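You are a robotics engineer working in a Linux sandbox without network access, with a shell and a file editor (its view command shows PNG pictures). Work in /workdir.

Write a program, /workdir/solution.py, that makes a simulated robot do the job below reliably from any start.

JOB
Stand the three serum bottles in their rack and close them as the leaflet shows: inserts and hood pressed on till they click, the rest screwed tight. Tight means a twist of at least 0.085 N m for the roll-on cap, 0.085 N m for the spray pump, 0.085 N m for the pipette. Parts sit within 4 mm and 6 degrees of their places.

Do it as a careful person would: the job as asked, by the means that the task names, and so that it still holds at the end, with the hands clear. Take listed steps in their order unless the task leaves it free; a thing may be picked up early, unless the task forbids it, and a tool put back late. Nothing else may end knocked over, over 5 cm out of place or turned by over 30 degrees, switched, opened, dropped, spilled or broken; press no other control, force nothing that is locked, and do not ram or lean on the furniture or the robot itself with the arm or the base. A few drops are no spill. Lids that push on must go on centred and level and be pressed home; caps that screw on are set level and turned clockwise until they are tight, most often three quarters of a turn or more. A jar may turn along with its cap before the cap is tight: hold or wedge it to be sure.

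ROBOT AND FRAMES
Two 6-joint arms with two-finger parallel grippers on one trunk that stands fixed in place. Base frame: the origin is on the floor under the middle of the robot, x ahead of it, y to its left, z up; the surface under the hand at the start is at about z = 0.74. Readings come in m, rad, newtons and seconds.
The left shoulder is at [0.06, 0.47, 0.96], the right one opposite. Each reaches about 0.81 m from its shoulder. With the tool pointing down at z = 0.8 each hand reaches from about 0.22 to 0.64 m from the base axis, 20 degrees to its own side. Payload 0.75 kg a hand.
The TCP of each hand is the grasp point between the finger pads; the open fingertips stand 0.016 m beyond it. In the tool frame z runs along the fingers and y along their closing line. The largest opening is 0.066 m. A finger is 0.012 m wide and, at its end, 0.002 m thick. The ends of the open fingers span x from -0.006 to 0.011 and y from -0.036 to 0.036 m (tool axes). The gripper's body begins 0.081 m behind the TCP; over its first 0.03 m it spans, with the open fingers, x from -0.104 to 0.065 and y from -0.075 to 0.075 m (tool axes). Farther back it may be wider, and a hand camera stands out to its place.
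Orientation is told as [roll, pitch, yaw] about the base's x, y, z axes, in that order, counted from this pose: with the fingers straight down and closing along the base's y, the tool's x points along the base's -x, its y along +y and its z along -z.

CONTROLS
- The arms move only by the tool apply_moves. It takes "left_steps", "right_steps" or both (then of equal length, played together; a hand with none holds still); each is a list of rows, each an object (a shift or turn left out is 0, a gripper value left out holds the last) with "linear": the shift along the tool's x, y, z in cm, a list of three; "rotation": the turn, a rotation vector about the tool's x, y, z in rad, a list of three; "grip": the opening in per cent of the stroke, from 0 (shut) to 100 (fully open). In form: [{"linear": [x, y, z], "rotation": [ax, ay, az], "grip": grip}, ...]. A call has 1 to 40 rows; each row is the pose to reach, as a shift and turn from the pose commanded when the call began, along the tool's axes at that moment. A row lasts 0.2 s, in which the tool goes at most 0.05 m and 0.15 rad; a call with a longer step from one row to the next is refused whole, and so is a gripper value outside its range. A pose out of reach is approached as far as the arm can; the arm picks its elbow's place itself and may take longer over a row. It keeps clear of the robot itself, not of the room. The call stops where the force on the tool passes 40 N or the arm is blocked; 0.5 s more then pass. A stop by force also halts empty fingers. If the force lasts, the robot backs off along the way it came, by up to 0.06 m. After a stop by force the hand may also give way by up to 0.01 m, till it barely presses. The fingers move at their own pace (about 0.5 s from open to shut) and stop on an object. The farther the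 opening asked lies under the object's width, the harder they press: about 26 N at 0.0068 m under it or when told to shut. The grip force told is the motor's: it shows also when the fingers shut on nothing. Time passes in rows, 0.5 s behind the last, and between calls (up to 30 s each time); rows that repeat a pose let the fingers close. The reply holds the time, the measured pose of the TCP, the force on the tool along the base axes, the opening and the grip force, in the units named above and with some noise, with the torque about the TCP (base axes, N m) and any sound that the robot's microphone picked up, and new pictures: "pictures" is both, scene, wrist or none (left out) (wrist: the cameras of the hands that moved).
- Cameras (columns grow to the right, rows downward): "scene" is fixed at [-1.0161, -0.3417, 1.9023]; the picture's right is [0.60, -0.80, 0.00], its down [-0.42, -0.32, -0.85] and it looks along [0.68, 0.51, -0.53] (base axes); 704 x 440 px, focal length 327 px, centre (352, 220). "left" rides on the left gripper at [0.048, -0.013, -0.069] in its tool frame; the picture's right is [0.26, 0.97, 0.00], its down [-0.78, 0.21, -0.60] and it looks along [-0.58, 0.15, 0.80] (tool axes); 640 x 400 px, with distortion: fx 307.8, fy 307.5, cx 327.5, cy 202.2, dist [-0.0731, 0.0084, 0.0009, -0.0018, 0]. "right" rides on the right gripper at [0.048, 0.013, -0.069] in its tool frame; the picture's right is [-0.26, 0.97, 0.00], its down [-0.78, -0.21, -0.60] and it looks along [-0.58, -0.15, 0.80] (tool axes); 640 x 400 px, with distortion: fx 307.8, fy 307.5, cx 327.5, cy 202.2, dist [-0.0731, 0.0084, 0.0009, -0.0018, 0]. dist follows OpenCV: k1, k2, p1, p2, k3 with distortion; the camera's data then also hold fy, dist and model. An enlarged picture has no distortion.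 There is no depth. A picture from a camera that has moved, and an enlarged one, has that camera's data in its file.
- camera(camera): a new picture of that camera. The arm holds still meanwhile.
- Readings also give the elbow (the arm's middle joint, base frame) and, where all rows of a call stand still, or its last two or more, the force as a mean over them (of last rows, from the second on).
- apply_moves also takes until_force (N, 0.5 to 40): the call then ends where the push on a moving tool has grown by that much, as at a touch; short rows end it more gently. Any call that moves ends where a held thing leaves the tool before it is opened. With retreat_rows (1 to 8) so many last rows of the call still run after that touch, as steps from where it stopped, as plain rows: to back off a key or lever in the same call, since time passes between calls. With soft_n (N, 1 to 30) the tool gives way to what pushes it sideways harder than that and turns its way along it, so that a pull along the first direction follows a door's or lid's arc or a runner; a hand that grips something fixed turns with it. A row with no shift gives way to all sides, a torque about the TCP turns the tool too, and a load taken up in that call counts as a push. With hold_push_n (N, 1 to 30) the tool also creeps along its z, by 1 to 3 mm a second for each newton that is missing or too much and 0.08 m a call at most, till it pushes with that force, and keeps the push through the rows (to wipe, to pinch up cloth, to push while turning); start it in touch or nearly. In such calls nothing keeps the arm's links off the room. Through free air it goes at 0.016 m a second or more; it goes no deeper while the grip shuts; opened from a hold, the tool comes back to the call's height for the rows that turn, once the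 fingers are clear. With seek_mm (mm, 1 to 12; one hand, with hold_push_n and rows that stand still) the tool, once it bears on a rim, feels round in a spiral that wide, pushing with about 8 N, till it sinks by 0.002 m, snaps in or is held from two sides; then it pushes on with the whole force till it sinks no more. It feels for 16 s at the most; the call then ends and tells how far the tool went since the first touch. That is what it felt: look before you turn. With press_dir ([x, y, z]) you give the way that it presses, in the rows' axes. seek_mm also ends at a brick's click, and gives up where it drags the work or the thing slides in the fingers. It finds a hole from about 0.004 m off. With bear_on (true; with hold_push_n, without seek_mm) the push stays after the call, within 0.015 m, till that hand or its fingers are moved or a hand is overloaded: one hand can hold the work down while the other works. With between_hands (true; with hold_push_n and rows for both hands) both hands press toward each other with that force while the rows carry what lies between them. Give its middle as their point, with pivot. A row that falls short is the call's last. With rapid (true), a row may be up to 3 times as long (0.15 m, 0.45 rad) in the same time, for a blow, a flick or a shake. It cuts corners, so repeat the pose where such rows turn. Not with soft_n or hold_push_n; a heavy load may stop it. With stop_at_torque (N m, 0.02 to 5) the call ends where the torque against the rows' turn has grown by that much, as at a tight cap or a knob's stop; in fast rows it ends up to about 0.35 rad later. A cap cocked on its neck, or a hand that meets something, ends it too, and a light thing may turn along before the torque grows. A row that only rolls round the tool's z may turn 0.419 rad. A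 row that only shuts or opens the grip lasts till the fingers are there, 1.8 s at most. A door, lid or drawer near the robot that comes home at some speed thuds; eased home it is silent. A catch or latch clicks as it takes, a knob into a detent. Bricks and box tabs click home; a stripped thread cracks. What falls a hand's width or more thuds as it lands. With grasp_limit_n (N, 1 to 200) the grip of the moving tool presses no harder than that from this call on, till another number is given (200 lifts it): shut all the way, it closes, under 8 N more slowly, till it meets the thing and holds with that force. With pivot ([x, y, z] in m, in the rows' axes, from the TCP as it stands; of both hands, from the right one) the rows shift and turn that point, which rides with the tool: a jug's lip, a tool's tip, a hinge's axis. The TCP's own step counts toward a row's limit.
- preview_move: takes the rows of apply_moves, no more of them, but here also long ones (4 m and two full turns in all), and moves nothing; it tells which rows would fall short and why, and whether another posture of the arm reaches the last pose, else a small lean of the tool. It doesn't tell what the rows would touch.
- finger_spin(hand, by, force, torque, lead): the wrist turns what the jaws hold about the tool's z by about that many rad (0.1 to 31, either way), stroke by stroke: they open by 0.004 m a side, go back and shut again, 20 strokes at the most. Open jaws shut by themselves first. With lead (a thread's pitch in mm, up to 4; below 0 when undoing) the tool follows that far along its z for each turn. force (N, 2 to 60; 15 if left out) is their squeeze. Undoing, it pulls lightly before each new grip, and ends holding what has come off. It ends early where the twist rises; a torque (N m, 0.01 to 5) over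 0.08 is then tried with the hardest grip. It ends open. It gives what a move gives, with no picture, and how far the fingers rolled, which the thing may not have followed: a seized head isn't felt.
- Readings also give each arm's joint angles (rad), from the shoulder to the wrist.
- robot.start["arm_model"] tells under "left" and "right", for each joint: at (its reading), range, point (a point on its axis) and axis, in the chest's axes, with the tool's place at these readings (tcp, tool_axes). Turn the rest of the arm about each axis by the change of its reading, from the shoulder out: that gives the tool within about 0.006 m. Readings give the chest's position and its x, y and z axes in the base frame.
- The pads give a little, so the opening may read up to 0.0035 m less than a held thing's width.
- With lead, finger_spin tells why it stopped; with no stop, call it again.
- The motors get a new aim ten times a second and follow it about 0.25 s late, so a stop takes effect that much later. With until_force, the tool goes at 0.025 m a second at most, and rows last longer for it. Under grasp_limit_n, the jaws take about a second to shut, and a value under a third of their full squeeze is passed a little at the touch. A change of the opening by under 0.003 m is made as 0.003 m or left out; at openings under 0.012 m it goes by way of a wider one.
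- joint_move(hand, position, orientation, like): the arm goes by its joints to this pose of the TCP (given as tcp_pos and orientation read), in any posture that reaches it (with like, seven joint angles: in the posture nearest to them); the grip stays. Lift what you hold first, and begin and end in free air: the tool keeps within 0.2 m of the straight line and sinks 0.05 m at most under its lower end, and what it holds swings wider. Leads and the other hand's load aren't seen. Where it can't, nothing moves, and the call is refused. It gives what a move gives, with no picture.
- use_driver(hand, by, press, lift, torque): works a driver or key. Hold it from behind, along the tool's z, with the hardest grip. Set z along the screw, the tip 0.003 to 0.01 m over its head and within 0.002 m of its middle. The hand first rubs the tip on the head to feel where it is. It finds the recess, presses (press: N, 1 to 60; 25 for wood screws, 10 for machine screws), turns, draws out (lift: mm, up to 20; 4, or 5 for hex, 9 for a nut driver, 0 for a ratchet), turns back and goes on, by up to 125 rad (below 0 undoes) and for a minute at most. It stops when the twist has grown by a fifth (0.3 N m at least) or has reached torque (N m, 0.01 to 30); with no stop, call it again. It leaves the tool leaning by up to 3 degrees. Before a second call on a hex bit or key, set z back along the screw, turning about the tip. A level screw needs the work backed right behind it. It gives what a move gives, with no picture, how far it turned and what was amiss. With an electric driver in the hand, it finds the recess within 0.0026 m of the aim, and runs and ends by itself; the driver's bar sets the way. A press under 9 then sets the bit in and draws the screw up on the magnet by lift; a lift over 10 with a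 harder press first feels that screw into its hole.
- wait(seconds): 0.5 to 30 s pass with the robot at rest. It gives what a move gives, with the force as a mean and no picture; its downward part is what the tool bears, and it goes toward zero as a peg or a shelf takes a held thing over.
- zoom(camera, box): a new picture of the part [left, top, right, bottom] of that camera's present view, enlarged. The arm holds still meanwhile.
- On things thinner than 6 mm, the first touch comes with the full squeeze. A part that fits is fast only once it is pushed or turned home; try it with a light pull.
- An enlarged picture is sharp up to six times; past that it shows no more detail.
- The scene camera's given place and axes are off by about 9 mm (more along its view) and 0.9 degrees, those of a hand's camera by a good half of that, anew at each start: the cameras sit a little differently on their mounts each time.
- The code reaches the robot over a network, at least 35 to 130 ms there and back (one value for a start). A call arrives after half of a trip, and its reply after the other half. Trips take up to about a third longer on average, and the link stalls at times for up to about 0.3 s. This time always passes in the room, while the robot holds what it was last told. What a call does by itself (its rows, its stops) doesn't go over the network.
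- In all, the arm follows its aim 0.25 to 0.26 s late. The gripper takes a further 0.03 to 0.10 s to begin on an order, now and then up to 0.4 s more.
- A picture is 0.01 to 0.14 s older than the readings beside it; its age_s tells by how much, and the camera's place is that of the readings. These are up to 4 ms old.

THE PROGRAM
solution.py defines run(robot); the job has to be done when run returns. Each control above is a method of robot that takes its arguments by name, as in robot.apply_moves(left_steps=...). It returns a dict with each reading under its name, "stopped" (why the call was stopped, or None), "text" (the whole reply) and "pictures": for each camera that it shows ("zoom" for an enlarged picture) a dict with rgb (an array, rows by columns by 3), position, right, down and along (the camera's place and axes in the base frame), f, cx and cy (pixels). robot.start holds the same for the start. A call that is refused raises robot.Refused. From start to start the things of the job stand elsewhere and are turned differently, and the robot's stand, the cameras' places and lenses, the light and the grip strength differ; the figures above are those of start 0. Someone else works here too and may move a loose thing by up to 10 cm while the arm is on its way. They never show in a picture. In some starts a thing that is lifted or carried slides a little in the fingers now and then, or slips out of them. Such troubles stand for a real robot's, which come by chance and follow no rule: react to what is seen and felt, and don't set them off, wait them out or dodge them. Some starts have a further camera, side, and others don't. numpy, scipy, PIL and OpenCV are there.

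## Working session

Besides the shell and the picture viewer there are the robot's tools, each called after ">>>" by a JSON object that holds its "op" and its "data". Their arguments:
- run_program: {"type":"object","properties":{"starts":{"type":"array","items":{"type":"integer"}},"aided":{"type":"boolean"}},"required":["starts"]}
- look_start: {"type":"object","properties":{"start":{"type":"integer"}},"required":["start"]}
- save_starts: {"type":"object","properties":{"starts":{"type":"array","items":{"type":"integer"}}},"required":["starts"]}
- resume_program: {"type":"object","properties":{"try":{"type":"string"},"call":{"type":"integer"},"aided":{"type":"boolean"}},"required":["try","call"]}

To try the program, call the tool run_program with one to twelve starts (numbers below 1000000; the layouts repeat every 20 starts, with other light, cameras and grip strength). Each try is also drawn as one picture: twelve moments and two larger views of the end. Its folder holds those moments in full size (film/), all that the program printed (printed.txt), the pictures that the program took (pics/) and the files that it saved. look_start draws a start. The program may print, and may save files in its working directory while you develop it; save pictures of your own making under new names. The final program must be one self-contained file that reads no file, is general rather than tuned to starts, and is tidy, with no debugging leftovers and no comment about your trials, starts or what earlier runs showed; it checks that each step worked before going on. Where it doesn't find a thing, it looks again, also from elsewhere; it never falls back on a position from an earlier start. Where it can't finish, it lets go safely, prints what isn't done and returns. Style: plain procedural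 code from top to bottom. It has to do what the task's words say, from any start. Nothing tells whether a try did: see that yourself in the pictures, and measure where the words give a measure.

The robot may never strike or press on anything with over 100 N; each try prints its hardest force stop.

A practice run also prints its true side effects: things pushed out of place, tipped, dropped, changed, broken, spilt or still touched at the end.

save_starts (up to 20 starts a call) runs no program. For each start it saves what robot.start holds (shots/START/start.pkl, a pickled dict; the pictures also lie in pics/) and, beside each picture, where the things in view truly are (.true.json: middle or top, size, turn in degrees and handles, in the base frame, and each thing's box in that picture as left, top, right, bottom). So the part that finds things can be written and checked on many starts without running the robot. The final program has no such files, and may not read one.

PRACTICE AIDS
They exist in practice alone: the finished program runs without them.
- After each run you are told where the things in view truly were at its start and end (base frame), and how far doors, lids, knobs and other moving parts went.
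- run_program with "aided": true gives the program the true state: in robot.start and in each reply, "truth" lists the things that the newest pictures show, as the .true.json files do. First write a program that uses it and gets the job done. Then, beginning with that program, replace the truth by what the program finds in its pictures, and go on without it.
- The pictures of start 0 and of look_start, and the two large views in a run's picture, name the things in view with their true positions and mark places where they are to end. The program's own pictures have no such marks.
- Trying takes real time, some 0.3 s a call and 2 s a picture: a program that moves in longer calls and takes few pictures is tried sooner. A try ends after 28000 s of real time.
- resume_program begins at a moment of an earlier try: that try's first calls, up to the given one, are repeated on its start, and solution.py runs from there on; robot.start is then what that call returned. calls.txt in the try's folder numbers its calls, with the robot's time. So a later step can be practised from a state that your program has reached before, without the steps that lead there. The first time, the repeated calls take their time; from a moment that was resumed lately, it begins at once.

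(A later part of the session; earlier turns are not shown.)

```bash
cd /workdir; sed -n 314,317p src/a_core.py; sed -n 1,100p src/b_vision.py
```

```text
def set_fingers(hand, opening, **options):
    return play(hand, [ARM[hand]['command']] * 3, opening, **options)


# ------------------------------------------------------------------ shapes

def loft(rings, bore=(), creases=(), glass=0, stretch=0):
    """A solid given by rings (height, half width[, corner radius]) in mm, from the bottom up.

    bore lists further circles (height, radius, facing) that show from above or below, and creases
    the rings whose whole edge shows. Up to the height glass it is clear; stretch lengthens it along x.
    """
    rings = np.array([(r[0], r[1], r[-1]) for r in rings], float) * MM
    around = (np.arange(48) + 0.5) * 2 * np.pi / 48
    spokes = np.c_[np.cos(around), np.sin(around)]
    mesh = np.array([np.c_[spokes * corner + np.sign(spokes) * (half - corner + np.array([stretch * MM, 0])),
                           np.full(48, z)] for z, half, corner in rings])
    after = np.roll(mesh, -1, axis=1)
    normals = unit(np.cross(after[1:] - mesh[:-1], mesh[1:] - after[:-1]))
    return dict(rings=rings, mesh=mesh, normals=normals, creases=creases, glass=glass * MM, stretch=stretch * MM,
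                height=rings[-1, 0], radius=rings[:, 1].max(), middle=UP * (rings[-1, 0] + glass * MM) / 2,
                bore=np.array(bore, float).reshape(-1, 3) * [MM, MM, 1])


def depth_in(shape, points):
    """How far these points, given in the shape's frame, lie inside it."""
    z, half, corner = shape['rings'].T
    z = z + np.arange(len(z)) * 1e-9
    half, corner = np.interp(points[..., 2], z, half), np.interp(points[..., 2], z, corner)
    a, b = np.abs(points[..., 0]) - half - shape['stretch'] + corner, np.abs(points[..., 1]) - half + corner
    sideways = corner - np.hypot(np.maximum(a, 0), np.maximum(b, 0)) - np.minimum(np.maximum(a, b), 0)
    return np.minimum(sideways, np.minimum(points[..., 2] - z[0], z[-1] - points[..., 2]))


def hidden_by(shape, eye, points):
    """Which points the shape hides from the eye; all in the shape's frame."""
    along = np.r_[0.4, 0.8, 1.4, 2.2, np.arange(3, 30, 1.5), np.arange(30, 110, 3)] * MM
    rays = points[:, None] + unit(eye - points)[:, None] * along[:, None]
    return (depth_in(shape, rays) > 0.15 * MM).any(axis=1)


def shape_edges(shape, eye):
    """Points on the edges that show from the eye, and the edges' directions there."""
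    mesh = shape['mesh']
    after = np.roll(mesh, -1, axis=1)
    facing = np.sum(shape['normals'] * (eye - mesh[:-1]), axis=2) > 0
    before = np.roll(facing, 1, axis=1)
    upright = facing != before
    starts, ends = [mesh[:-1][upright]], [mesh[1:][upright]]
    below = np.vstack([np.full(mesh.shape[1], eye[2] < 0), facing])
    above = np.vstack([facing, np.full(mesh.shape[1], eye[2] > shape['height'])])
    level = (above != below) | np.isin(np.arange(len(mesh)), shape['creases'])[:, None] & above
    starts.append(mesh[level])
    ends.append(after[level])
    around = np.linspace(0, 2 * np.pi, 49)
    for z, radius, way in shape['bore']:
        if way * unit(eye - z * UP)[2] > 0.25:
            circle = np.c_[radius * np.cos(around), radius * np.sin(around), np.full(49, z)]
            starts.append(circle[:-1])
            ends.append(circle[1:])
    starts, ends = np.vstack(starts), np.vstack(ends)
    counts = np.diff(np.floor(np.cumsum(np.linalg.norm(ends - starts, axis=1)) / (1.1 * MM)).astype(int), prepend=0)
    index = np.repeat(np.arange(len(starts)), counts)
    share = (np.arange(len(index)) - np.repeat(np.cumsum(counts) - counts, counts) + 0.5) / counts[index]
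    points = starts[index] + (ends - starts)[index] * share[:, None]
    seen = ~hidden_by(shape, eye, points) & (points[:, 2] >= shape['glass'])
    return points[seen], unit(ends - starts)[index][seen]


def rectangle(x, y, length, width, spacing):
    corners = np.array([[-1, -1], [1, -1], [1, 1], [-1, 1], [-1, -1]]) * [length / 2, width / 2] + [x, y]
    rows = []
    for a, b in zip(corners, corners[1:]):
        for u in np.linspace(0.12, 0.88, max(2, int(np.linalg.norm(b - a) / spacing))):
            rows.append([*(a + (b - a) * u), RACK_HEIGHT, *unit(b - a), 0])
    return np.array(rows)


RACK_LENGTH, RACK_WIDTH, RACK_HEIGHT = 0.19, 0.076, 0.034
POCKET_WIDTH, POCKET_FLOOR, STRIPE_Y = 0.0332, 0.012, -0.029
POCKET_X = {'lemon': -0.06, 'rose': 0.0, 'turmeric': 0.06}
RACK_EDGES = np.vstack([rectangle(0, 0, RACK_LENGTH, RACK_WIDTH, 0.004)]
                       + [rectangle(x, 0, POCKET_WIDTH, POCKET_WIDTH, 0.003) for x in POCKET_X.values()]
                       + [rectangle(x, STRIPE_Y, 0.046, 0.008, 0.004) for x in POCKET_X.values()])

BOTTLE = loft([(0, 14.2, 1.8), (0.6, 15.4, 3), (2.2, 16, 3.6), (52.8, 16, 3.6), (54.05, 15.67, 3.27), (54.97, 14.75, 2.35),
               (55.3, 13.5, 1.1), (55.3, 9.12), (71.4, 9.12), (72, 8.5)], bore=[(72, 6.2, 1)])
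SHAPES = {
    'rack': loft([(0, 38, 0), (34, 38, 0)], stretch=57),
    'lemon': BOTTLE, 'rose': BOTTLE, 'turmeric': BOTTLE,
    'neck': loft([(0, 21), (55.3, 21), (55.3, 9.12), (71.4, 9.12), (72, 8.5)], bore=[(72, 6.2, 1)], glass=56),
    'roller': loft([(0, 5.3), (0.8, 5.95), (8, 5.95), (8, 8.65), (16, 8.65), (19, 6.3), (19, 4.6), (21, 3.6),
                    (22.4, 2.1), (23, 0.3)], creases=(3,)),
    'wiper': loft([(0, 5.3), (0.8, 5.95), (9, 5.95), (9, 8.85), (13, 8.85)], bore=[(13, 6, 1), (0, 3.8, -1)],
                  creases=(4,)),
    'cap': loft([(0, 12.5), (33, 12.5), (34, 11.5)], bore=[(0, 10.2, -1)]),
    'pump': loft([(0, 1.8), (45.5, 1.8), (45.5, 12.55), (63.3, 12.55), (63.9, 12), (63.9, 9.1), (70.7, 9.1),
                  (70.7, 6.9), (84.7, 6.9), (85.5, 6.1)], creases=(2,)),
    'hood': loft([(0, 11.6), (25.3, 11.6), (26.3, 10.6)], bore=[(0, 9.4, -1)], creases=(2,)),
    'pipette': loft([(0, 1.3), (8, 2.8), (46.7, 2.8), (46.7, 12.45), (67.7, 12.45), (68.4, 11.8), (68.4, 5.9),
                     (74.4, 5.9), (78.8, 7.3), (88.6, 7.3), (92.4, 5), (94.1, 1.5)], glass=46.6),
}
```

```bash
cd /workdir; cat src/c_motion.py src/d_calibrate.py
```

```text
# -------------------------------------------------------- what is in the way

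MAP_CORNER, MAP_STEP, MAP_SIZE = np.array([0.0, -0.9]), 0.003, (330, 600)
MAP_LEVELS = np.arange(0.004, 0.3, 0.008)
MAP_CELLS = np.dstack(np.meshgrid(np.arange(MAP_SIZE[0]), np.arange(MAP_SIZE[1]))) * MAP_STEP + MAP_CORNER


def disc(radius):
    size = 2 * int(round(radius / MAP_STEP)) + 1
    return cv2.getStructuringElement(cv2.MORPH_ELLIPSE, (size, size))


def carve(picture):
    """Marks as empty all the space through which this picture shows bare table."""
    labels = colours(picture)
    light = cv2.GaussianBlur(tints(picture)[..., 2], (0, 0), 1.0)
    slope = np.hypot(*np.gradient(light))
    table = (labels == TABLE) & (slope < 0.012 + 2.5 * np.median(slope[labels == TABLE][::7]))
    table = cv2.morphologyEx(table.astype(np.uint8), cv2.MORPH_OPEN, cv2.getStructuringElement(cv2.MORPH_ELLIPSE, (9, 9)))
    _, patches, sizes, _ = cv2.connectedComponentsWithStats(table)
    table = cv2.erode(table * (sizes[patches, cv2.CC_STAT_AREA] > 1500), np.ones((3, 3), np.uint8))
    for empty, level in zip(WORLD['empty'], MAP_LEVELS):
        empty |= from_above(picture, table, np.r_[MAP_CORNER, WORLD['table'] + level], MAP_STEP, MAP_SIZE, 0)


def carved_heights():
    """How high things may stand at each cell; what hides the table's far side is taken to lean back."""
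    empty = WORLD['empty']
    clear = np.minimum.reduce([empty[k:len(empty) - 3 + k] for k in range(4)]) > 0
    heights = np.where(clear.any(axis=0), MAP_LEVELS[clear.argmax(axis=0)], MAP_LEVELS[-1])
    heights[heights == MAP_LEVELS[0]] = 0
    heights = cv2.morphologyEx(heights, cv2.MORPH_OPEN, np.ones((3, 3), np.uint8))
    bare = cv2.morphologyEx(empty[0], cv2.MORPH_OPEN, disc(0.006))
    _, patches, sizes, _ = cv2.connectedComponentsWithStats(bare)
    bare = (bare > 0) & (sizes[patches, cv2.CC_STAT_AREA] > 1000)
    largest = (patches == 1 + sizes[1:, cv2.CC_STAT_AREA].argmax()).astype(np.uint8)
    table = cv2.fillConvexPoly(largest, cv2.convexHull(cv2.findNonZero(largest)), 1)
    WORLD['top'] = cv2.erode(table, disc(0.003))
    columns = np.arange(MAP_SIZE[0])
    begun = np.maximum.accumulate(cv2.erode(table, disc(0.015)), axis=1) > 0
    last_bare = np.maximum.accumulate(np.where(bare | ~begun, columns, 0), axis=1)
    leaning = np.where(begun, np.maximum(0.065, 0.015 + 1.7 * MAP_STEP * (columns - last_bare)), 0)
    beside = cv2.dilate(table.max(axis=1, keepdims=True), np.ones((41, 1), np.uint8)) == 0
    at_robot = MAP_CELLS[..., 0] < 0.169
    return np.where(beside | at_robot, MAP_LEVELS[-1], np.minimum(heights, leaning)).astype(np.float32)


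def solid_points(shape, spacing=2.5 * MM):
    """Points all over a thing's surface, in its own frame."""
    mesh = shape['mesh']
    mesh = np.concatenate([mesh[:1] * [0, 0, 1], mesh, mesh[-1:] * [0, 0, 1]])
    rings = np.array([a + (b - a) * u for a, b in zip(mesh, mesh[1:])
                      for u in np.linspace(0, 1, 2 + int(np.linalg.norm(b - a, axis=1).max() / spacing))])
    sides = np.roll(rings, 1, axis=1) - rings
    shares = np.linspace(0, 1, 2 + int(np.linalg.norm(sides, axis=2).max() / spacing))
    points = (rings + sides * shares[:, None, None, None]).reshape(-1, 3)
    return points[np.unique(np.round(points / spacing), axis=0, return_index=True)[1]]


SOLIDS = {name: solid_points(shape) for name, shape in SHAPES.items()}


def cells_of(points):
    index = np.clip((points[..., :2] - MAP_CORNER) / MAP_STEP + 0.5, 0, np.array(MAP_SIZE) - 1).astype(int)
    return index[..., 1], index[..., 0]


def heights_of(names):
    heights = np.zeros(MAP_SIZE[::-1], np.float32)
    for name in names:
        points = carry(THINGS[name], SOLIDS[name])
        np.maximum.at(heights, cells_of(points), points[:, 2] - WORLD['table'])
    return cv2.morphologyEx(heights, cv2.MORPH_CLOSE, np.ones((3, 3), np.uint8))


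def obstacles(leave_out=(), margin=0.003):
    """Height maps, grown by the margin for the fingers and by more for the gripper's body."""
    heights = np.maximum(WORLD['heights'], heights_of(name for name in THINGS if name not in leave_out))
    heights = np.where(heights > 0, heights + margin, 0).astype(np.float32)
    return cv2.dilate(heights, disc(margin)), cv2.dilate(heights, disc(margin + 0.006)) + 0.002


def body_points():
    """Points on the gripper's rail, its cameras and the wrist, in the tool frame."""
    outlines = [(75, [(-17, -76), (17, -76), (17, -98), (-17, -98)]),
                (24, [(17, -84), (44, -80), (56, -69), (67, -80), (54, -92), (17, -132), (-76, -138), (-106, -121),
                      (-101, -95), (-60, -108), (-37, -86)]),
                (40, [(-40, -132), (40, -132), (40, -225), (-40, -225)])]
    points = []
    for half, outline in outlines:
        for a, b in zip(np.array(outline), np.roll(outline, 1, axis=0)):
            points += [(x, y, z) for x, z in np.linspace(a, b, 1 + int(np.linalg.norm(b - a) / 15), endpoint=False)
                       for y in np.linspace(-half, half, 2 + half // 8)]
    return np.array(points) * MM


BODY = body_points()


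def finger_points(width):
    points = []
    for z in np.r_[16:-20:-4, -20:-82:-7] * MM:
        low, high, thick = (np.interp(z, FINGER[:, 0], FINGER[:, k]) for k in (1, 2, 3))
        points += [(x, side * (width / 2 + y), z) for side in (-1, 1)
                   for x in np.linspace(low, high, 5) for y in (0, thick / 2, thick)]
    return np.array(points)


def headroom(poses, maps, fingers, body=BODY):
    """How far the gripper stays above the maps at each tool pose; below zero it touches."""
    poses = np.asarray(poses)
    rooms = []
    for heights, points in zip(maps, (fingers, body)):
        placed = points @ poses[:, :3, :3].transpose(0, 2, 1) + poses[:, None, :3, 3]
        rooms.append((placed[..., 2] - WORLD['table'] - heights[cells_of(placed)]).min(axis=1))
    return np.minimum(*rooms)


def hand_points(hand):
    """The fingers and what they hold, in the tool frame."""
    arm = ARM[hand]
    points = finger_points(arm['width'])
    return np.vstack([points, carry(arm['grip'], SOLIDS[arm['held']][::3])]) if arm['held'] else points


# ------------------------------------------------------------ getting about

CRUISE = 0.08   # the height at which the hand crosses the table, in case a thing has been moved


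def comfortable(hand, q, spare=0.0):
    """Whether the joints are in range, the elbow and the wrist well bent, and the trunk well clear."""
    if q is None or not in_range(q) or q[2] < 0.5 + spare or not 0.28 + spare / 2 < q[4] < JOINT_HIGH[4] - spare / 2:
        return False
    wrist = chain(hand, q)[1]
    return wrist[0] > 0.15 and np.hypot(*wrist[:2]) > 0.24 + 0.2 * spare


def overhang(tool):
    """How far the wrist, or the gripper as it turns, comes out over an end of the table, where a wall may stand."""
    ys, radii = carry(tool, [(0, 0, -0.1), (0, 0, -WRIST_TO_TCP)])[:, 1], np.array([0.11, 0.06])
    return max(0, *(WORLD['ends'][0] + radii - ys), *(ys + radii - WORLD['ends'][1]))


def reach(hand, pose, spare=0.0):
    """The joint readings for this true tool pose, with the wrist bent down, or None."""
    options = postures(hand, pose)
    q = options[0] - ARM[hand]['offset'] if options else None
    return q if comfortable(hand, q, spare) else None


def raised(hand, q, height):
    """Joint readings that bring the tool up by this much, drawing it in as far as need be, else by the shoulder alone."""
    pose = true_tool(hand, q)
    inward = unit((ARM[hand]['shoulder'] - chain(hand, q)[1]) * [1, 1, 0])
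    for draw in (0, 0.02, 0.05, 0.1):
        higher = reach(hand, shifted(pose, UP * height + inward * draw))
        if higher is not None:
            return higher
    higher = q - [0, height / np.linalg.norm((pose[:3, 3] - ARM[hand]['shoulder'])[:2]), 0, 0, 0, 0]
    return higher if in_range(higher) else None


def travel(hand, goal, margin=0.012, pace=1.0):
    """Takes the arm to these joint readings by the lowest way that is clear."""
    if goal is None:
        raise Trouble('the %s arm cannot reach there' % hand)
    points, wide, tight = hand_points(hand), obstacles(margin=margin), obstacles(margin=0)
    depth = -headroom([true_tool(hand)], wide, points)[0]
    above = raised(hand, ARM[hand]['q'], depth)
    if headroom([true_tool(hand)], tight, points)[0] < -0.02 and above is not None:
        follow(hand, joint_path(hand, ARM[hand]['q'], above))
    start = ARM[hand]['q']
    rises = sorted(((a, b) for a in (0, 0.03, 0.07, 0.12, 0.2) for b in (0, 0.03, 0.07, 0.12, 0.2)), key=sum)
    best = (np.inf, None)
    for first, last in rises:
        stops = [start] + [raised(hand, q, rise) for q, rise in ((start, first), (goal, last)) if rise] + [goal]
        if any(q is None for q in stops):
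            continue
        poses = np.array([true_tool(hand, a + (b - a) * u) for a, b in zip(stops, stops[1:])
                          for u in np.linspace(0, 1, 4 + int(np.abs(b - a).max() / 0.025))])
        moves = [np.linalg.norm(poses[:, :3, 3] - end[:3, 3], axis=1)
                 + 0.1 * np.linalg.norm(poses[:, :3, :3] - end[:3, :3], axis=(1, 2)) for end in poses[[0, -1]]]
        away = np.minimum(*moves)
        room = headroom(poses, tight, points)
        wanted = np.minimum(min(room[0], room[-1]) + 0.3 * away - 0.002, margin)
        lack = max((wanted - room).max(), -headroom(poses, wide, points)[away > 0.05].min(initial=1))
        between = np.minimum(*(np.linalg.norm(poses[:, :2, 3] - end[:2, 3], axis=1) for end in poses[[0, -1]])) > 0.04
        if (poses[between, 2, :3] @ points.T + poses[between, 2, 3:]).min(initial=9) < WORLD['table'] + CRUISE:
            lack = max(lack, 0.001)
        best = min(best, (lack, stops), key=lambda option: option[0])
        if lack <= 0:
            break
    if best[0] > 0.006:
        raise Trouble('there is no clear way for the %s arm' % hand)
    path = [q for a, b in zip(best[1], best[1][1:]) for q in joint_path(hand, a, b, pace)]
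    reply = follow(hand, path)
    if reply['stopped']:
        raise Trouble('the %s arm was stopped on its way: %s' % (hand, reply['stopped']))


def parked(hand):
    return postures(hand, frame(TOOL_DOWN, ARM[hand]['shoulder'] + [0.27, 0.04 * SIDE[hand], 0.13]))[0]


def take_turn(hand):
    """Parks the other arm, so that this one has the table to itself."""
    other = HANDS[1 - HANDS.index(hand)]
    if np.abs(ARM[other]['q'] - parked(other)).max() > 0.1:
        travel(other, parked(other))


def look(hand):
    reply = play(hand, [ARM[hand]['command']], pictures='wrist')
    return develop(hand, reply['pictures'][hand])


def viewpoints(hand, target, distances, margin, lean=0.7, count=500):
    """Clear joint readings from which the hand's camera sees the target above its fingers."""
    chance, mount = WORLD['chance'], ARM[hand]['mount']
    outward = heading(target - ARM[hand]['shoulder'])
    found = []
    for _ in range(count):
        way = chance.uniform(0, 2 * np.pi)
        tilt = lean * np.sqrt(chance.uniform()) * np.array([np.cos(way), np.sin(way), 0])
        turn = rot(tilt) @ rot_z(outward + chance.uniform(-2.4, 2.4)) @ TOOL_DOWN
        ray = unit(np.array([0.06 * -SIDE[hand], -0.3, 1]))
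        place = target - turn @ carry(mount, ray * chance.uniform(*distances))
        q = None if overhang(frame(turn, place)) else reach(hand, frame(turn, place), 0.1)
        if q is not None and abs(q[3]) < 1.3 and (turn @ mount[:3, :3] @ ray)[2] < -np.cos(lean + 0.1):
            found.append(q)
    if not found:
        return []
    rooms = headroom([true_tool(hand, q) for q in found], obstacles(margin=margin), hand_points(hand))
    return [q for q, room in zip(found, rooms) if room > margin]


def most_varied(hand, options, count, features):
    """So many of these joint readings, as unlike as can be, in a short order to visit them."""
    if not options:
        return []
    features = np.array([features(q) for q in options])
    chosen = [int(np.argmin([np.abs(q - ARM[hand]['q']).sum() for q in options]))]
    while len(chosen) < min(count, len(options)):
        chosen.append(int(np.linalg.norm(features[:, None] - features[chosen], axis=2).min(axis=1).argmax()))
    left, tour = [options[k] for k in chosen], [ARM[hand]['q']]
    while left:
        tour.append(left.pop(int(np.argmin([np.abs(q - tour[-1]).sum() for q in left]))))
    return tour[1:]


def pictures_of(hand, target, distances, count, margin=0.015, lean=0.7):
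    """Pictures of a place from several sides."""
    options = viewpoints(hand, target, distances, margin, lean)
    pictures = []
    for q in most_varied(hand, options, count, lambda q: unit(true_camera(hand, q)[:3, 3] - target)):
        travel(hand, q)
        pictures.append(look(hand))
    return pictures


def enlarge(picture, place, radius):
    """An enlarged picture of a place that this picture, the hand's latest, shows."""
    point = carry(inverse(camera_of(picture)), place)
    size = np.array(picture['image'].shape[1::-1])
    half = np.clip(radius * picture['lens'][0, 0] / point[2] / size[1], 1 / 10, 1 / 2) * size
    middle = np.clip(project(picture, point), half, size - half)
    reply = call('zoom', camera=picture['hand'], box=[int(v) for v in (*(middle - half), *(middle + half))])
    return develop(picture['hand'], reply['pictures']['zoom'])


# ------------------------------------------------------------- calibration

def finger_marks(picture, reach):
    """Where the fingers' edges are seen: model points, their pixels and the edges' normals."""
    points, runs = finger_edges(picture['width'])
    to_camera = inverse(ARM[picture['hand']]['mount'])
    pixels, normals = edge_normals(picture, carry(to_camera, points), runs @ to_camera[:3, :3].T)
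    dark = np.percentile(value_at(picture['image'], np.argwhere(finger_mask(picture) == 2)[::20, ::-1]), 70)
    capped = dict(picture, image=np.minimum(picture['image'], np.uint16(dark + 500))) if reach > 4 else picture
    misses, strengths = nearest_edges(*edges_along(capped, pixels, normals, reach))
    good = (strengths > 0.1) & (pixels > 8).all(axis=1) & (pixels < np.array(picture['image'].shape[1::-1]) - 9).all(axis=1)
    return points[good], (pixels + normals * misses[:, None])[good], normals[good]


def fit_arms(sights, reach):
    """Fits the joints' offsets, the cameras' mounts and the rack's place to all that was seen.

    A sight is a picture and the rack's pose in its camera's frame. Gives each sight's miss.
    """
    marks = {hand: [(picture, *finger_marks(picture, reach)) for picture, _ in sights if picture['hand'] == hand][-8:]
             for hand in HANDS}
    centre = frame(place=(0, 0, RACK_HEIGHT))

    def unpack(x):
        for k, hand in enumerate(HANDS):
            ARM[hand]['offset'] = x[12 * k:12 * k + 6]
            ARM[hand]['mount'] = nudged(drawn_mount(hand), x[12 * k + 6:12 * k + 12])
        THINGS['rack'] = frame(rot_z(x[27]), x[24:27])
        WORLD['table'] = x[26]

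    def rack_misses():
        return np.array([gap(camera_of(picture) @ seen @ centre, THINGS['rack'] @ centre) for picture, seen in sights])

    def residuals(x):
        unpack(x)
        priors = x[:24] / np.tile([0.035, 0.008, 0.008, 0.06, 0.03, 0.05] + [0.004] * 3 + [0.006] * 3, 2)
        parts = [(rack_misses() / ([0.0005] * 3 + [0.004] * 3)).ravel(), priors, [(x[26] - 0.74) / 0.004]]
        for hand in HANDS:
            to_camera = inverse(ARM[hand]['mount'])
            for picture, points, pixels, normals in marks[hand]:
                misses = np.sum((project(picture, carry(to_camera, points)) - pixels) * normals, axis=1)
                parts.append(misses / (0.5 * reach + 1))
        return np.concatenate(parts)

    x = np.concatenate([np.r_[ARM[hand]['offset'], gap(ARM[hand]['mount'], drawn_mount(hand))] for hand in HANDS]
                       + [THINGS['rack'][:3, 3], [heading(THINGS['rack'][:3, 0])]])
    unpack(least_squares(residuals, x, x_scale=0.01, loss='soft_l1', max_nfev=12).x)
    return np.linalg.norm(rack_misses()[:, :3], axis=1)


def first_look():
    """Pictures from high above; they give the table's colour, a rough map and the rack."""
    pictures = []
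    for hand in HANDS:
        take_turn(hand)
        own = []
        for x, y in ((0.5, 0.05), (0.36, -0.05), (0.38, 0.2), (0.52, 0.2), (0.5, 0.38), (0.36, 0.42)):
            own += pictures_of(hand, np.array([x, -SIDE[hand] * y, WORLD['table']]), (0.41, 0.45), 1, lean=0.45)
        learn_table_colour(hand, own)
        pictures += own
    for picture in pictures:
        carve(picture)
    WORLD['heights'] = np.maximum(cv2.dilate(carved_heights(), disc(0.03)), 0.12)
    return pictures


def calibrate(pictures):
    """Measures the rack from many postures of each arm, and gives all pictures taken."""
    spotted = [spot_rack(picture) for picture in pictures]
    THINGS['rack'], share = max(spotted, key=lambda found: found[1])
    if share < 0.6:
        del THINGS['rack']
        raise Trouble('the rack was not found')
    sights = []
    for hand in HANDS[::-1]:
        take_turn(hand)
        target = THINGS['rack'][:3, 3] + UP * RACK_HEIGHT
        options = viewpoints(hand, target, (0.24, 0.42), 0.015, 0.85, 2500)
        for q in most_varied(hand, options, 14, lambda q: q * [3, 2, 2, 1.5, 1.5, 0.8]):
            travel(hand, q)
            pictures.append(look(hand))
            pose, share = spot_rack(pictures[-1], THINGS['rack'])
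            if share > 0.7:
                sights.append((pictures[-1], inverse(camera_of(pictures[-1])) @ pose))
        if sum(picture['hand'] == hand for picture, _ in sights) < 5:
            raise Trouble('the %s camera did not see the rack well' % hand)
    for reach in (30, 20, 10, 4, 2):
        misses = fit_arms(sights, reach)
    if np.percentile(misses, 75) > 2.5 * MM:
        raise Trouble('the views of the rack do not agree')
    for hand in HANDS:
        ARM[hand]['finger_margin'] = 0.015
    WORLD['rack'] = THINGS['rack']
    return pictures
```

```bash
cd /workdir; cat src/e_find.py
```

```text
# ---------------------------------------------------------- finding things

HUE_OF = {'lemon': YELLOW, 'rose': PINK, 'turmeric': BROWN, 'roller': PALE, 'wiper': BLUE, 'cap': YELLOW,
          'pump': PALE, 'hood': PINK, 'pipette': BLACK}
VOTE_CORNER, VOTE_STEP, VOTE_SIZE = np.array([0.2, -0.7]), 0.002, (280, 520)
VOTE_LEVELS = np.array([5, 11, 18, 30, 46, 64]) * MM
LAID_OUT, FALLEN, PROPPED = range(3)
LYING, INVERTED = rot_y(np.pi / 2), rot_y(np.pi)
SLANTS = {'roller': (70, 129), 'wiper': (70,), 'pump': (105,), 'pipette': (77, 104)}   # further ways to lie, in degrees


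def resting(name, turn, x, y):
    """A thing's pose when it rests on the table, turned so, with its middle over this place."""
    lowest = (SHAPES[name]['mesh'] @ turn[2]).min()
    return frame(turn, np.r_[(x, y) - (turn @ SHAPES[name]['middle'])[:2], WORLD['table'] - lowest])


def middle_of(name, pose=None):
    return carry(THINGS[name] if pose is None else pose, SHAPES[name]['middle'])


def is_lying(pose):
    return abs(pose[2, 2]) < 0.7


def colour_votes(pictures):
    """For each level and colour, the share of the pictures that show that colour at each cell."""
    counts = np.zeros((len(VOTE_LEVELS), UNSEEN + 1, *VOTE_SIZE[::-1]), np.uint8)
    for picture in pictures:
        labels = colours(picture)
        for count, level in zip(counts, VOTE_LEVELS):
            view = from_above(picture, labels, np.r_[VOTE_CORNER, WORLD['table'] + level], VOTE_STEP, VOTE_SIZE, UNSEEN)
            count += view == np.arange(UNSEEN + 1, dtype=np.uint8)[:, None, None]
    return counts[:, :UNSEEN] / np.maximum(len(pictures) - counts[:, UNSEEN:], 2).astype(np.float32)


def ways_to_rest(name, mishap):
    """The poses, over the base's origin, in which to look for a thing: as laid out, as fallen, or as propped on another."""
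    if mishap == PROPPED:
        slants = [(55, 0), (90, 0.01), (125, 0), (90, RACK_HEIGHT), (0, RACK_HEIGHT), (0, POCKET_FLOOR), (35, 0.022)]
    else:
        slants = [(0, 0)] * (name not in ('pump', 'pipette'))
        slants += [(90, 0)] * (mishap == FALLEN or name not in (*BOTTLES, 'wiper', 'hood'))
    return [shifted(resting(name, rot_z(np.radians(turn)) @ rot_y(np.radians(slant)), 0, 0), UP * height)
            for slant, height in slants
            for turn in (range(0, 360, 12) if slant else range(0, 90, 10) if name in BOTTLES else [0])]


def likely_poses(name, votes, mishap):
    """Resting poses at which the thing's colour fills its shape and ends at its outline."""
    shape = SHAPES[name]
    span = np.arange(-30, 31) * VOTE_STEP
    grid = np.dstack([*np.meshgrid(span, span), np.zeros((61, 61))])
    own = votes[:, HUE_OF[name]]
    if name in WORLD['last_seen']:   # what was on the map before it went missing is something else
        cells = VOTE_CORNER + np.dstack(np.meshgrid(*map(np.arange, VOTE_SIZE))) * VOTE_STEP
        known = np.maximum(WORLD['heights'], heights_of(THINGS))[cells_of(cells)]
        own = own * np.where(known > VOTE_LEVELS[:, None, None] - 0.003, 0.4, 1).astype(np.float32)
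    filled = own + np.minimum(votes[:, PALE], 2 * own) if name in BOTTLES else own
    covered = np.clip(1 - 3 * votes[:, TABLE], 0, 1) * (mishap != PROPPED)
    found = []
    for rest in ways_to_rest(name, mishap):
        points = carry(inverse(rest), grid + UP * (WORLD['table'] + VOTE_LEVELS)[:, None, None, None])
        depth = np.where(points[..., 2] < shape['glass'], -1, depth_in(shape, points))
        inside, around = depth > 0, (depth < -3 * MM) & (depth > -9 * MM)
        if not inside.any():
            continue
        score = sum(cv2.filter2D(full, -1, (a / inside.sum() - 0.5 * b / around.sum()).astype(np.float32))
                    - cv2.filter2D(solid, -1, (0.7 * b / around.sum()).astype(np.float32))
                    for full, solid, a, b in zip(filled, covered, inside, around) if b.any())
        for _ in range(3):
            row, column = np.unravel_index(score.argmax(), score.shape)
            found.append((score[row, column], shifted(rest, np.r_[VOTE_CORNER + np.array([column, row]) * VOTE_STEP, 0])))
            score[max(row - 12, 0):row + 13, max(column - 12, 0):column + 13] = -1
    distinct = []
    for score, pose in sorted(found, key=lambda option: -option[0]):
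        apart = np.array([(np.linalg.norm(middle_of(name, pose) - middle_of(name, other)), angle(pose[:3, 2], other[:3, 2]))
                          for _, other in distinct]).reshape(-1, 2)
        if score > 0.15 and not np.any((apart[:, 0] < 0.015) & (apart[:, 1] < 0.9)) and np.sum(apart[:, 0] < 0.04) < 4:
            distinct.append((score, pose))
    return [(score, pose) for score, pose in distinct[:12] if score > distinct[0][0] - 0.25]


def colour_match(name, pose, picture, sunk=0):
    """The share of the thing, above the height sunk, that shows in its colour; None if the picture doesn't show its place."""
    points = SOLIDS[name][SOLIDS[name][:, 2] > max(SHAPES[name]['glass'], sunk)][::3]
    points = carry(inverse(camera_of(picture)) @ pose, 0.8 * points + 0.2 * points.mean(axis=0))
    pixels = project(picture, points)
    shows = in_view(picture, points, pixels)
    if shows.mean() < 0.75:
        return None
    labels = value_at(colours(picture), pixels[shows])
    own = np.mean(labels == HUE_OF[name])
    return own + min(own, np.mean(labels == PALE)) * (name in BOTTLES)


def others(*names):
    return [(SHAPES[name], pose) for name, pose in THINGS.items() if name not in names]


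def resting_spread(name, pose):
    """How far the pose of a resting thing may be off, along and about its own axes."""
    x, y, z = np.abs(pose[2, :3])
    turns = [0.01 + 0.24 * x, 0.01 + 0.24 * y, 0.3 * x * y] if is_lying(pose) else [0, 0, 0.15]
    return np.r_[0.004 - 0.0025 * np.square([x, y, z]), turns] * [1, 1, 1, 1, 1, name in BOTTLES]


def fit_resting(name, pose, pictures, propped=False):
    """Refines the pose of a resting thing; gives it and the share of edges met."""
    shape = SHAPES[name]
    spread = [0.007, 0.007, 0.007, 0.25, 0.25, 0.3 * (name in BOTTLES)] if propped else resting_spread(name, pose)
    return fit_pose([(picture, camera_of(picture)) for picture in pictures], lambda eye: shape_edges(shape, eye),
                    pose, spread, shape['middle'], bold=(10, 7, 4) if propped else (7, 4), screens=others(name))


def inverted(name, pose):
    """A standing thing's pose with its ends changed over."""
    return resting(name, pose[:3, :3] @ INVERTED, *middle_of(name, pose)[:2])


def poses_around(name, pose):
    """Further poses to start a fit from; a bottle may also lie on one of its long edges."""
    if is_lying(pose):
        ways = [resting(name, rot_z(heading(pose[:3, 2]) + turn) @ rot_y(slant) @ rot_z(roll), *middle_of(name, pose)[:2])
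                for turn in (0, np.pi) for slant in np.radians([90, *SLANTS.get(name, ())])
                for roll in np.radians([0, 45] if name in BOTTLES else [0])]
        return [shifted(way, way[:3, 2] * [along, along, 0]) for way in ways
                for along in np.array([-0.3, -0.15, 0, 0.15]) * SHAPES[name]['height']]
    if name in BOTTLES:
        return [way @ frame(rot_z(turn)) for way in (pose, inverted(name, pose))
                for turn in np.radians([-36, -18, 0, 18, 36])]
    return [inverted(name, pose)]


def poses_near(name, pose):
    """Further poses to start the fit of a propped thing from."""
    middle = SHAPES[name]['middle']
    turns = [rot_y(tip) @ rot_z(roll) for tip in (0, 0.4, -0.4, np.pi) for roll in np.radians([0, 45] if name in BOTTLES else [0])]
    return [pose @ frame(turn, middle - turn @ middle) for turn in turns]


def is_part_of_another(name, pose, pictures):
    """Whether a thing in this pose would lie within another, which the pictures show to be there still."""
    return any(np.mean(depth_in(SHAPES[other], carry(inverse(place) @ pose, SOLIDS[name])) > -2 * MM)
               > (0.5 if other == 'rack' and name in BOTTLES else 0.22)
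               and (other in WORLD['placed'] + ['rack'] or fit_resting(other, place, pictures)[1] > 0.47)
               for other, place in THINGS.items() if other != name)


def find(name, pictures, votes, mishap):
    """The thing's pose as these pictures show it, or None."""
    candidates, propped = [], mishap == PROPPED
    for score, pose in likely_poses(name, votes, mishap):
        merits = [(colour_match(name, pose, picture) or 0) / np.linalg.norm(camera_of(picture)[:3, 3] - pose[:3, 3])
                  for picture in pictures]
        chosen = [pictures[k] for k in np.argsort(merits)[::-1][:5] if merits[k] > 0]
        if len(chosen) > 1 and not is_part_of_another(name, pose, chosen):
            candidates.append((score, pose, chosen))
    best = (0, None)
    for thorough in (False, True):
        for score, rough, chosen in candidates[:5 if thorough else None]:
            for start in (poses_near if propped else poses_around)(name, rough) if thorough else [rough]:
                pose, share = fit_resting(name, start, chosen, propped)
                if share > 0.52 and score / 2 + share > best[0] and not is_part_of_another(name, pose, chosen):
                    best = (score / 2 + share, pose)
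        if best[0] > 0.9 + 0.25 * propped:
            break
    note('find', name, mishap, best[0], best[1], truth(name))
    return best[1] if best[0] > 0.74 else None


def update_map(pictures):
    """Carves the map with these pictures, and takes the job's own things out of it."""
    for picture in pictures:
        carve(picture)
    WORLD['empty'] |= cv2.dilate((heights_of(THINGS) > 0).astype(np.uint8), disc(0.009))
    WORLD['heights'] = carved_heights()
    WORLD['ends'] = MAP_CELLS[WORLD['top'] > 0][[0, -1], 1]


def inspect(hand, name, count=3):
    """Measures a resting thing from near by; tells whether it was still there."""
    place, shape = middle_of(name), SHAPES[name]
    wide, near = [], []
    for q in most_varied(hand, viewpoints(hand, place, (0.15, 0.22), 0.015, 0.85), count,
                         lambda q: unit(true_camera(hand, q)[:3, 3] - place)):
        travel(hand, q)
        wide.append(look(hand))
        near.append(enlarge(wide[-1], place, shape['height'] * 0.6 + 0.012))
    pose = THINGS[name]
    for _ in range(2):
        pose, share = max((fit_resting(name, start, near) for start in [pose] + poses_around(name, pose)),
                          key=lambda found: found[1])
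    if share < 0.7:
        propped, better = max((fit_resting(name, start, near, True) for start in poses_near(name, pose) + [THINGS[name]]),
                              key=lambda found: found[1])
        note('propped', name, share, better, propped)
        if better > max(share + 0.12, 0.62):
            pose, share = propped, better
    match = max((colour_match(name, pose, picture) or 0 for picture in wide), default=0)
    note('inspect', name, share, match, pose)
    if share > 0.5 and match > 0.25:
        THINGS[name] = pose
    return share > 0.5 and match > 0.25


SURVEY = [np.array([x, y]) for y in (-0.58, -0.44, -0.3, -0.16, -0.02, 0.1, 0.24) for x in (0.35, 0.53, 0.66)]


def nearer_hand(place):
    return 'left' if place[1] > 0.03 else 'right'


def survey(spots):
    """Pictures of these spots on the table, each from two sides."""
    pictures = []
    for spot in spots:
        take_turn(nearer_hand(spot))
        pictures += pictures_of(nearer_hand(spot), np.r_[spot, WORLD['table'] + 0.01], (0.25, 0.3), 2, 0.03, 0.55)
    return pictures


def forget(name):
    WORLD['last_seen'][name] = middle_of(name)[:2]
    del THINGS[name]


def locate(name):
    """Measures where a loose thing is now; if it has gone, looks for it in widening circles. Tells whether it had."""
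    if name in THINGS:
        WORLD['last_seen'][name] = middle_of(name)[:2]
    last = WORLD['last_seen'].get(name, np.array([0.45, -0.15]))
    pictures, left = [], [last, last] + SURVEY
    for radius, mishap in ((0, None), (0.12, FALLEN), (0.24, FALLEN), (0.24, PROPPED), (2, FALLEN), (2, PROPPED)):
        if radius:
            pictures += survey([spot for spot in left if np.linalg.norm(spot - last) < radius])
            left = [spot for spot in left if np.linalg.norm(spot - last) >= radius]
            pose = find(name, pictures, colour_votes(pictures), mishap)
            if pose is not None:
                THINGS[name] = pose
        if name in THINGS:
            take_turn(nearer_hand(middle_of(name)))
            if inspect(nearer_hand(middle_of(name)), name):
                if radius:
                    update_map(pictures)
                return radius > 0
            del THINGS[name]
    raise Trouble('the %s was not found' % name)


def neighbours(name):
    """The loose things that lie near this one."""
    return [other for other in HUE_OF if other in THINGS and other not in WORLD['placed'] + [name]
            and np.linalg.norm(middle_of(other) - middle_of(name)) < 0.1]


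def take_stock():
    """Calibrates the arms, maps the table and finds the things of the job."""
    for hand in HANDS:
        anchor(hand)
    pictures = calibrate(first_look())
    WORLD['empty'][:] = 0
    update_map(pictures)
    closer = survey([spot for spot in SURVEY if -0.5 < spot[1] < 0.2 and spot[0] < 0.6])
    votes = colour_votes(pictures + closer)
    for name in HUE_OF:
        pose = find(name, pictures + closer, votes, LAID_OUT)
        if pose is not None:
            THINGS[name] = pose
    update_map(closer)
```

```bash
cd /workdir; cat src/f_handle.py
```

```text
# ------------------------------------------------------------ fine movement

def slide(hand, goal, step=0.008, **options):
    """Moves the tool in a straight line to a true pose."""
    path = line_path(hand, ARM[hand]['q'], goal, step)
    if path is None:
        raise Trouble('the %s arm cannot reach there in a straight line' % hand)
    stopped = follow(hand, path, **options)['stopped']
    if stopped:
        raise Trouble('the %s arm was stopped: %s' % (hand, stopped))


def settle(hand, goal, point=(0, 0, 0), within=0.6 * MM, tries=10):
    """Edges the tool to a true pose, until this point of it is as near as asked."""
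    for attempt in range(tries):
        tool = true_tool(hand)
        miss = np.linalg.norm((carry(goal, point) - carry(tool, point)) * [1, 1, 0.4])
        if max(miss, 0.04 * np.linalg.norm(gap(goal, tool)[3:])) < within * (1 + attempt / tries):
            return
        slide(hand, goal)


def lower(hand, goal, most):
    """Lets the tool straight down to a true pose, or till it bears with this force; gives the height left."""
    push = 0
    while True:
        left = true_tool(hand)[2, 3] - goal[2, 3]
        if left < 0.7 * MM or push > most:
            return left
        slide(hand, shifted(goal, UP * max(left - 0.004, -MM)), push=push)
        push = push + 1.5 if true_tool(hand)[2, 3] - goal[2, 3] > left - 0.7 * MM else max(push - 1.5, 0)


def relax(hand):
    """Stops pushing."""
    follow(hand, [ARM[hand]['q']], push=0)


# ------------------------------------------------------------ taking hold

# How each thing is held (mm): the height of the grasp on its axis, how far the fingertips reach past
# that point, and the thing's width there.
HOLDS = {'lemon': (49, 14, 32), 'rose': (49, 14, 32), 'turmeric': (49, 14, 32), 'roller': (13.5, 6, 17.3),
         'wiper': (11, 3.2, 17.7), 'cap': (21, 11, 25), 'pump': (56, 8, 25.1), 'hood': (17, 11, 23.2),
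         'pipette': (57.5, 8, 24.9), 'neck': (65, 5, 18.6)}
FINGERTIP = (0.003, 0, 0.016)
FINGER_ROOM = 0.006
PAD_DEPTH = 0.007
APPROACH = 0.045


def grasp(name, tilt, roll=None, lower=0):
    """The tool's pose in a thing's frame, tilted from its axis with the camera's side toward its top.

    With roll the grasp is shallow enough to take the thing lying, with the hand rolled so far about it.
    lower moves the grasp toward the thing's foot.
    """
    height, past, width = np.array(HOLDS[name]) * MM
    past = min(past, PAD_DEPTH / max(abs(np.sin(tilt)), 0.1))
    if roll is not None:
        spare = width / 2 - 1.6 * MM - (width / 2 + FINGER_ROOM + FINGER[-1, 3]) * np.sin(roll)
        past = min(past, (spare / np.cos(roll) - 5.4 * MM * abs(np.cos(tilt))) / abs(np.sin(tilt)))
    turn = rot_y(tilt) @ TOOL_DOWN
    return frame(turn, UP * (height - lower) - turn @ [3 * MM, 0, 0.016 - past]) if past > 2.2 * MM else None


def grasps(name, pose, steepest=180):
    """The grasps that suit a thing which rests in this pose, each with a mark against an unusual one."""
    if is_lying(pose):
        tilts = (45, 50, 55, 60, 65, 72, 80, 90, 100, 107, 114, 121, 128, 135)
        kinds = [(0, 0), (0, 0.018), (0, 0.036)] if name in BOTTLES else [(0, 0), (0.15, 0), (0.3, 0)]
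    elif pose[2, 2] > 0:
        tilts, kinds = (0, 9, 17, 24, 31, 38, 45, 52, 58, 65), [(None, 0)]
    else:
        tilts, kinds = (122, 129, 136, 143), [(0, 0.009)]
    found = [(2 * (roll or 0) + 30 * lower + 0.25 * (abs(tilt) == steepest), grasp(name, np.radians(tilt), roll, lower))
             for roll, lower in kinds for tilt in sorted({s * t for t in tilts for s in (1, -1) if t <= steepest})]
    return [(mark, hold) for mark, hold in found if hold is not None]


def opening_for(name):
    return HOLDS[name][2] * MM + 2 * FINGER_ROOM


def backed_off(pose, distance):
    return shifted(pose, -pose[:3, 2] * distance)


def strain(hand, q):
    """How awkward a posture is."""
    tool = true_tool(hand, q)
    return (angle(tool[:3, 2], -UP) + 0.3 * abs(q[3]) + 0.15 * abs(q[5])
            + 2 * max(0.9 - q[2], 0) + 2 * max(0.55 - q[4], 0) + 25 * overhang(tool))


def best_stance(hand, name, pose, hold, maps, lift):
    """The best way to hold a thing at this pose, so that the hand can leave backward and upward.

    Gives its strain and the thing's pose, spun about its axis to suit; or infinity and None.
    """
    spins = np.arange(0, 2 * np.pi, np.pi / 2 if name in BOTTLES else np.pi / 12)
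    level = 0
    if is_lying(pose):
        roll = heading(-pose[2])
        pose = pose @ frame(rot_z(np.round(roll / (np.pi / 2)) * np.pi / 2 if name in BOTTLES else roll))
        level = max(resting(name, pose[:3, :3], 0, 0)[2, 3] - pose[2, 3], 0)
        spins = np.add.outer((0, np.pi), (0,) if name in BOTTLES else (0, 0.15, -0.15, 0.3, -0.3)).ravel()
    fingers, found = finger_points(opening_for(name)), []
    sight = np.linspace(ARM[hand]['mount'][:3, 3], [(0.022, y, -0.012) for y in (-0.008, 0.008)], 10).reshape(-1, 3)
    for spin in spins:
        spun = pose @ frame(rot_z(spin))
        q = reach(hand, spun @ hold, 0.06) if (spun @ hold)[2, 2] < -0.35 else None
        if q is not None:
            found.append((strain(hand, q) + abs((spun @ hold)[2, 1]), spun))
    best = (np.inf, None)
    for cost, spun in sorted(found, key=lambda option: option[0]):
        tool = shifted(spun @ hold, UP * level)
        ways = [tool, backed_off(tool, 0.02), backed_off(tool, APPROACH), shifted(tool, UP * lift)]
        if cost < best[0] and all(reach(hand, way, 0.03) is not None for way in ways[2:]):
            rooms = [headroom(ways, heights, fingers).min() for heights in maps]
            cost += 0.4 * (rooms[1] < 0) + 2 * (headroom([tool], maps[0], sight, sight)[0] < -0.006)
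            if rooms[0] > 0 and cost < best[0]:
                best = (cost, spun)
    return best


def maps_without(*names):
    """The obstacles but for these things, with the least margin and with a generous one."""
    return obstacles(names, 0.003), obstacles(names, 0.009)


def held_in(pictures):
    """The shape and the pose of what the hand held as it took each of these pictures."""
    return [(SHAPES[arm['held']], true_tool(picture['hand'], picture['q']) @ arm['grip'])
            for picture in pictures for arm in [ARM[picture['hand']]] if arm['held']]


def squared(name, grip):
    """The grip as flat pads leave it: the thing midway between them, and parallel to them."""
    centre, axis = UP * HOLDS[name][0] * MM, unit(grip[:3, 2] * [1, 0, 1])
    turn = np.c_[np.cross([0, 1, 0], axis), [0, 1, 0], axis]
    return frame(turn, carry(grip, centre) * [1, 0, 1] - turn @ centre)


def measure_held(hand, picture):
    """Measures how the held thing sits in the fingers, where it may have slid or tipped."""
    arm, back = ARM[hand], inverse(true_tool(hand))
    name = arm['held']
    shape, centre = SHAPES[name], UP * HOLDS[name][0] * MM
    near = enlarge(picture, middle_of(name, true_tool(hand) @ arm['grip']), (shape['height'] - shape['glass']) / 2 + 0.01)
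    screens = [(other, back @ place) for other, place in others()]
    down = -back[:3, 2] * [1, 0, 1]
    slides = [down * along * MM for along in (7, 14, 21, -7)] + [np.cross(down, [0, aside * MM, 0]) for aside in (7, -7)]
    trials = [(near, (), 0, 0, 0.92)] + [(near, (4, 2), 0, tip, 0.92) for tip in (0, 0.2, -0.2)] + [
        (picture, (7, 4, 2), slid, tip, 0.77) for tip in (0, 0.25, -0.25, 0.5, -0.5) for slid in [0] + slides]
    best = (None, 0.42)
    for view, bold, slid, tip, enough in trials:
        if best[1] > enough:
            break
        grip = shifted(squared(name, arm['grip']), slid) @ frame(rot_y(tip), centre - rot_y(tip) @ centre)
        for seen, rounds in ((view, bold), (near, ())):
            grip, share = fit_pose([(seen, arm['mount'])], lambda eye: shape_edges(shape, eye), grip,
                                   [0.004, 0.0004, 0.004, 0.008, 0.12, 0.008], centre,
                                   bold=rounds, close=(1.4, 0.8, 0.5, 0.35), slack=0, screens=screens)
        change = gap(grip @ frame(place=centre), arm['grip'] @ frame(place=centre))
        merit = share - 4 * np.linalg.norm(change[:3]) - 0.35 * np.linalg.norm(change[3:])
        if merit > best[1] + 0.02:
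            best = (grip, merit)
    note('held', name, arm['width'] * 1000, best[1], best[0] is not None and gap(best[0] @ frame(place=centre), arm['grip'] @ frame(place=centre))[[0, 1, 2, 4]] * 1000)
    if best[0] is None:
        raise Trouble('the %s cannot be made out in the fingers' % name)
    arm['grip'] = best[0]


def lift_for(name, pose):
    """How far a thing in this pose has to rise to be free."""
    if not over_home(name, middle_of(name, pose)):
        return 0.03
    return max(home(name)[2, 3] + ENTRIES[name][0] * MM + HOVER - pose[2, 3], 0.01)


def pick(hand, name, hold):
    """Takes a resting thing with this grasp, and lifts it."""
    arm, shape = ARM[hand], SHAPES[name]
    take_turn(hand)
    _, pose = best_stance(hand, name, THINGS[name], hold, maps_without(name), 0.03)
    if pose is None:
        raise Trouble('the %s cannot be reached' % name)
    set_fingers(hand, opening_for(name))
    travel(hand, reach(hand, backed_off(pose @ hold, APPROACH)))
    for distance in (0.024, 0.004):
        picture = look(hand)
        pose, share = fit_pose([(picture, camera_of(picture))], lambda eye: shape_edges(shape, eye), pose,
                               resting_spread(name, pose) / 2, shape['middle'], bold=(3,), screens=others(name))
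        note('approach', name, share, pose)
        if share < 0.45:
            raise Trouble('the %s is no longer where it was' % name)
        slide(hand, backed_off(pose @ hold, distance))
    settle(hand, pose @ hold, within=0.9 * MM)
    set_fingers(hand, 0, grasp_limit_n=200)
    narrower = 9 * MM if pose[2, 2] < -0.7 else 4 * MM   # a thing on its head is taken by its foot
    if not -narrower < arm['width'] - HOLDS[name][2] * MM < 2 * MM:
        set_fingers(hand, opening_for(name))
        raise Trouble('the fingers missed the %s' % name)
    forget(name)
    arm.update(held=name, held_width=arm['width'], grip=squared(name, inverse(true_tool(hand)) @ pose),
               hold=hold, upright=name in BOTTLES or pose[2, 2] > 0.7 and name not in ('pump', 'pipette'))
    slide(hand, shifted(pose @ hold, UP * lift_for(name, pose)))
    measure_held(hand, look(hand))


def let_go(hand):
    """Opens the fingers and draws them back."""
    arm = ARM[hand]
    name, arm['held'] = arm['held'], None
    tool = true_tool(hand)
    relax(hand)
    set_fingers(hand, opening_for(name))
    slide(hand, backed_off(tool, APPROACH))
```

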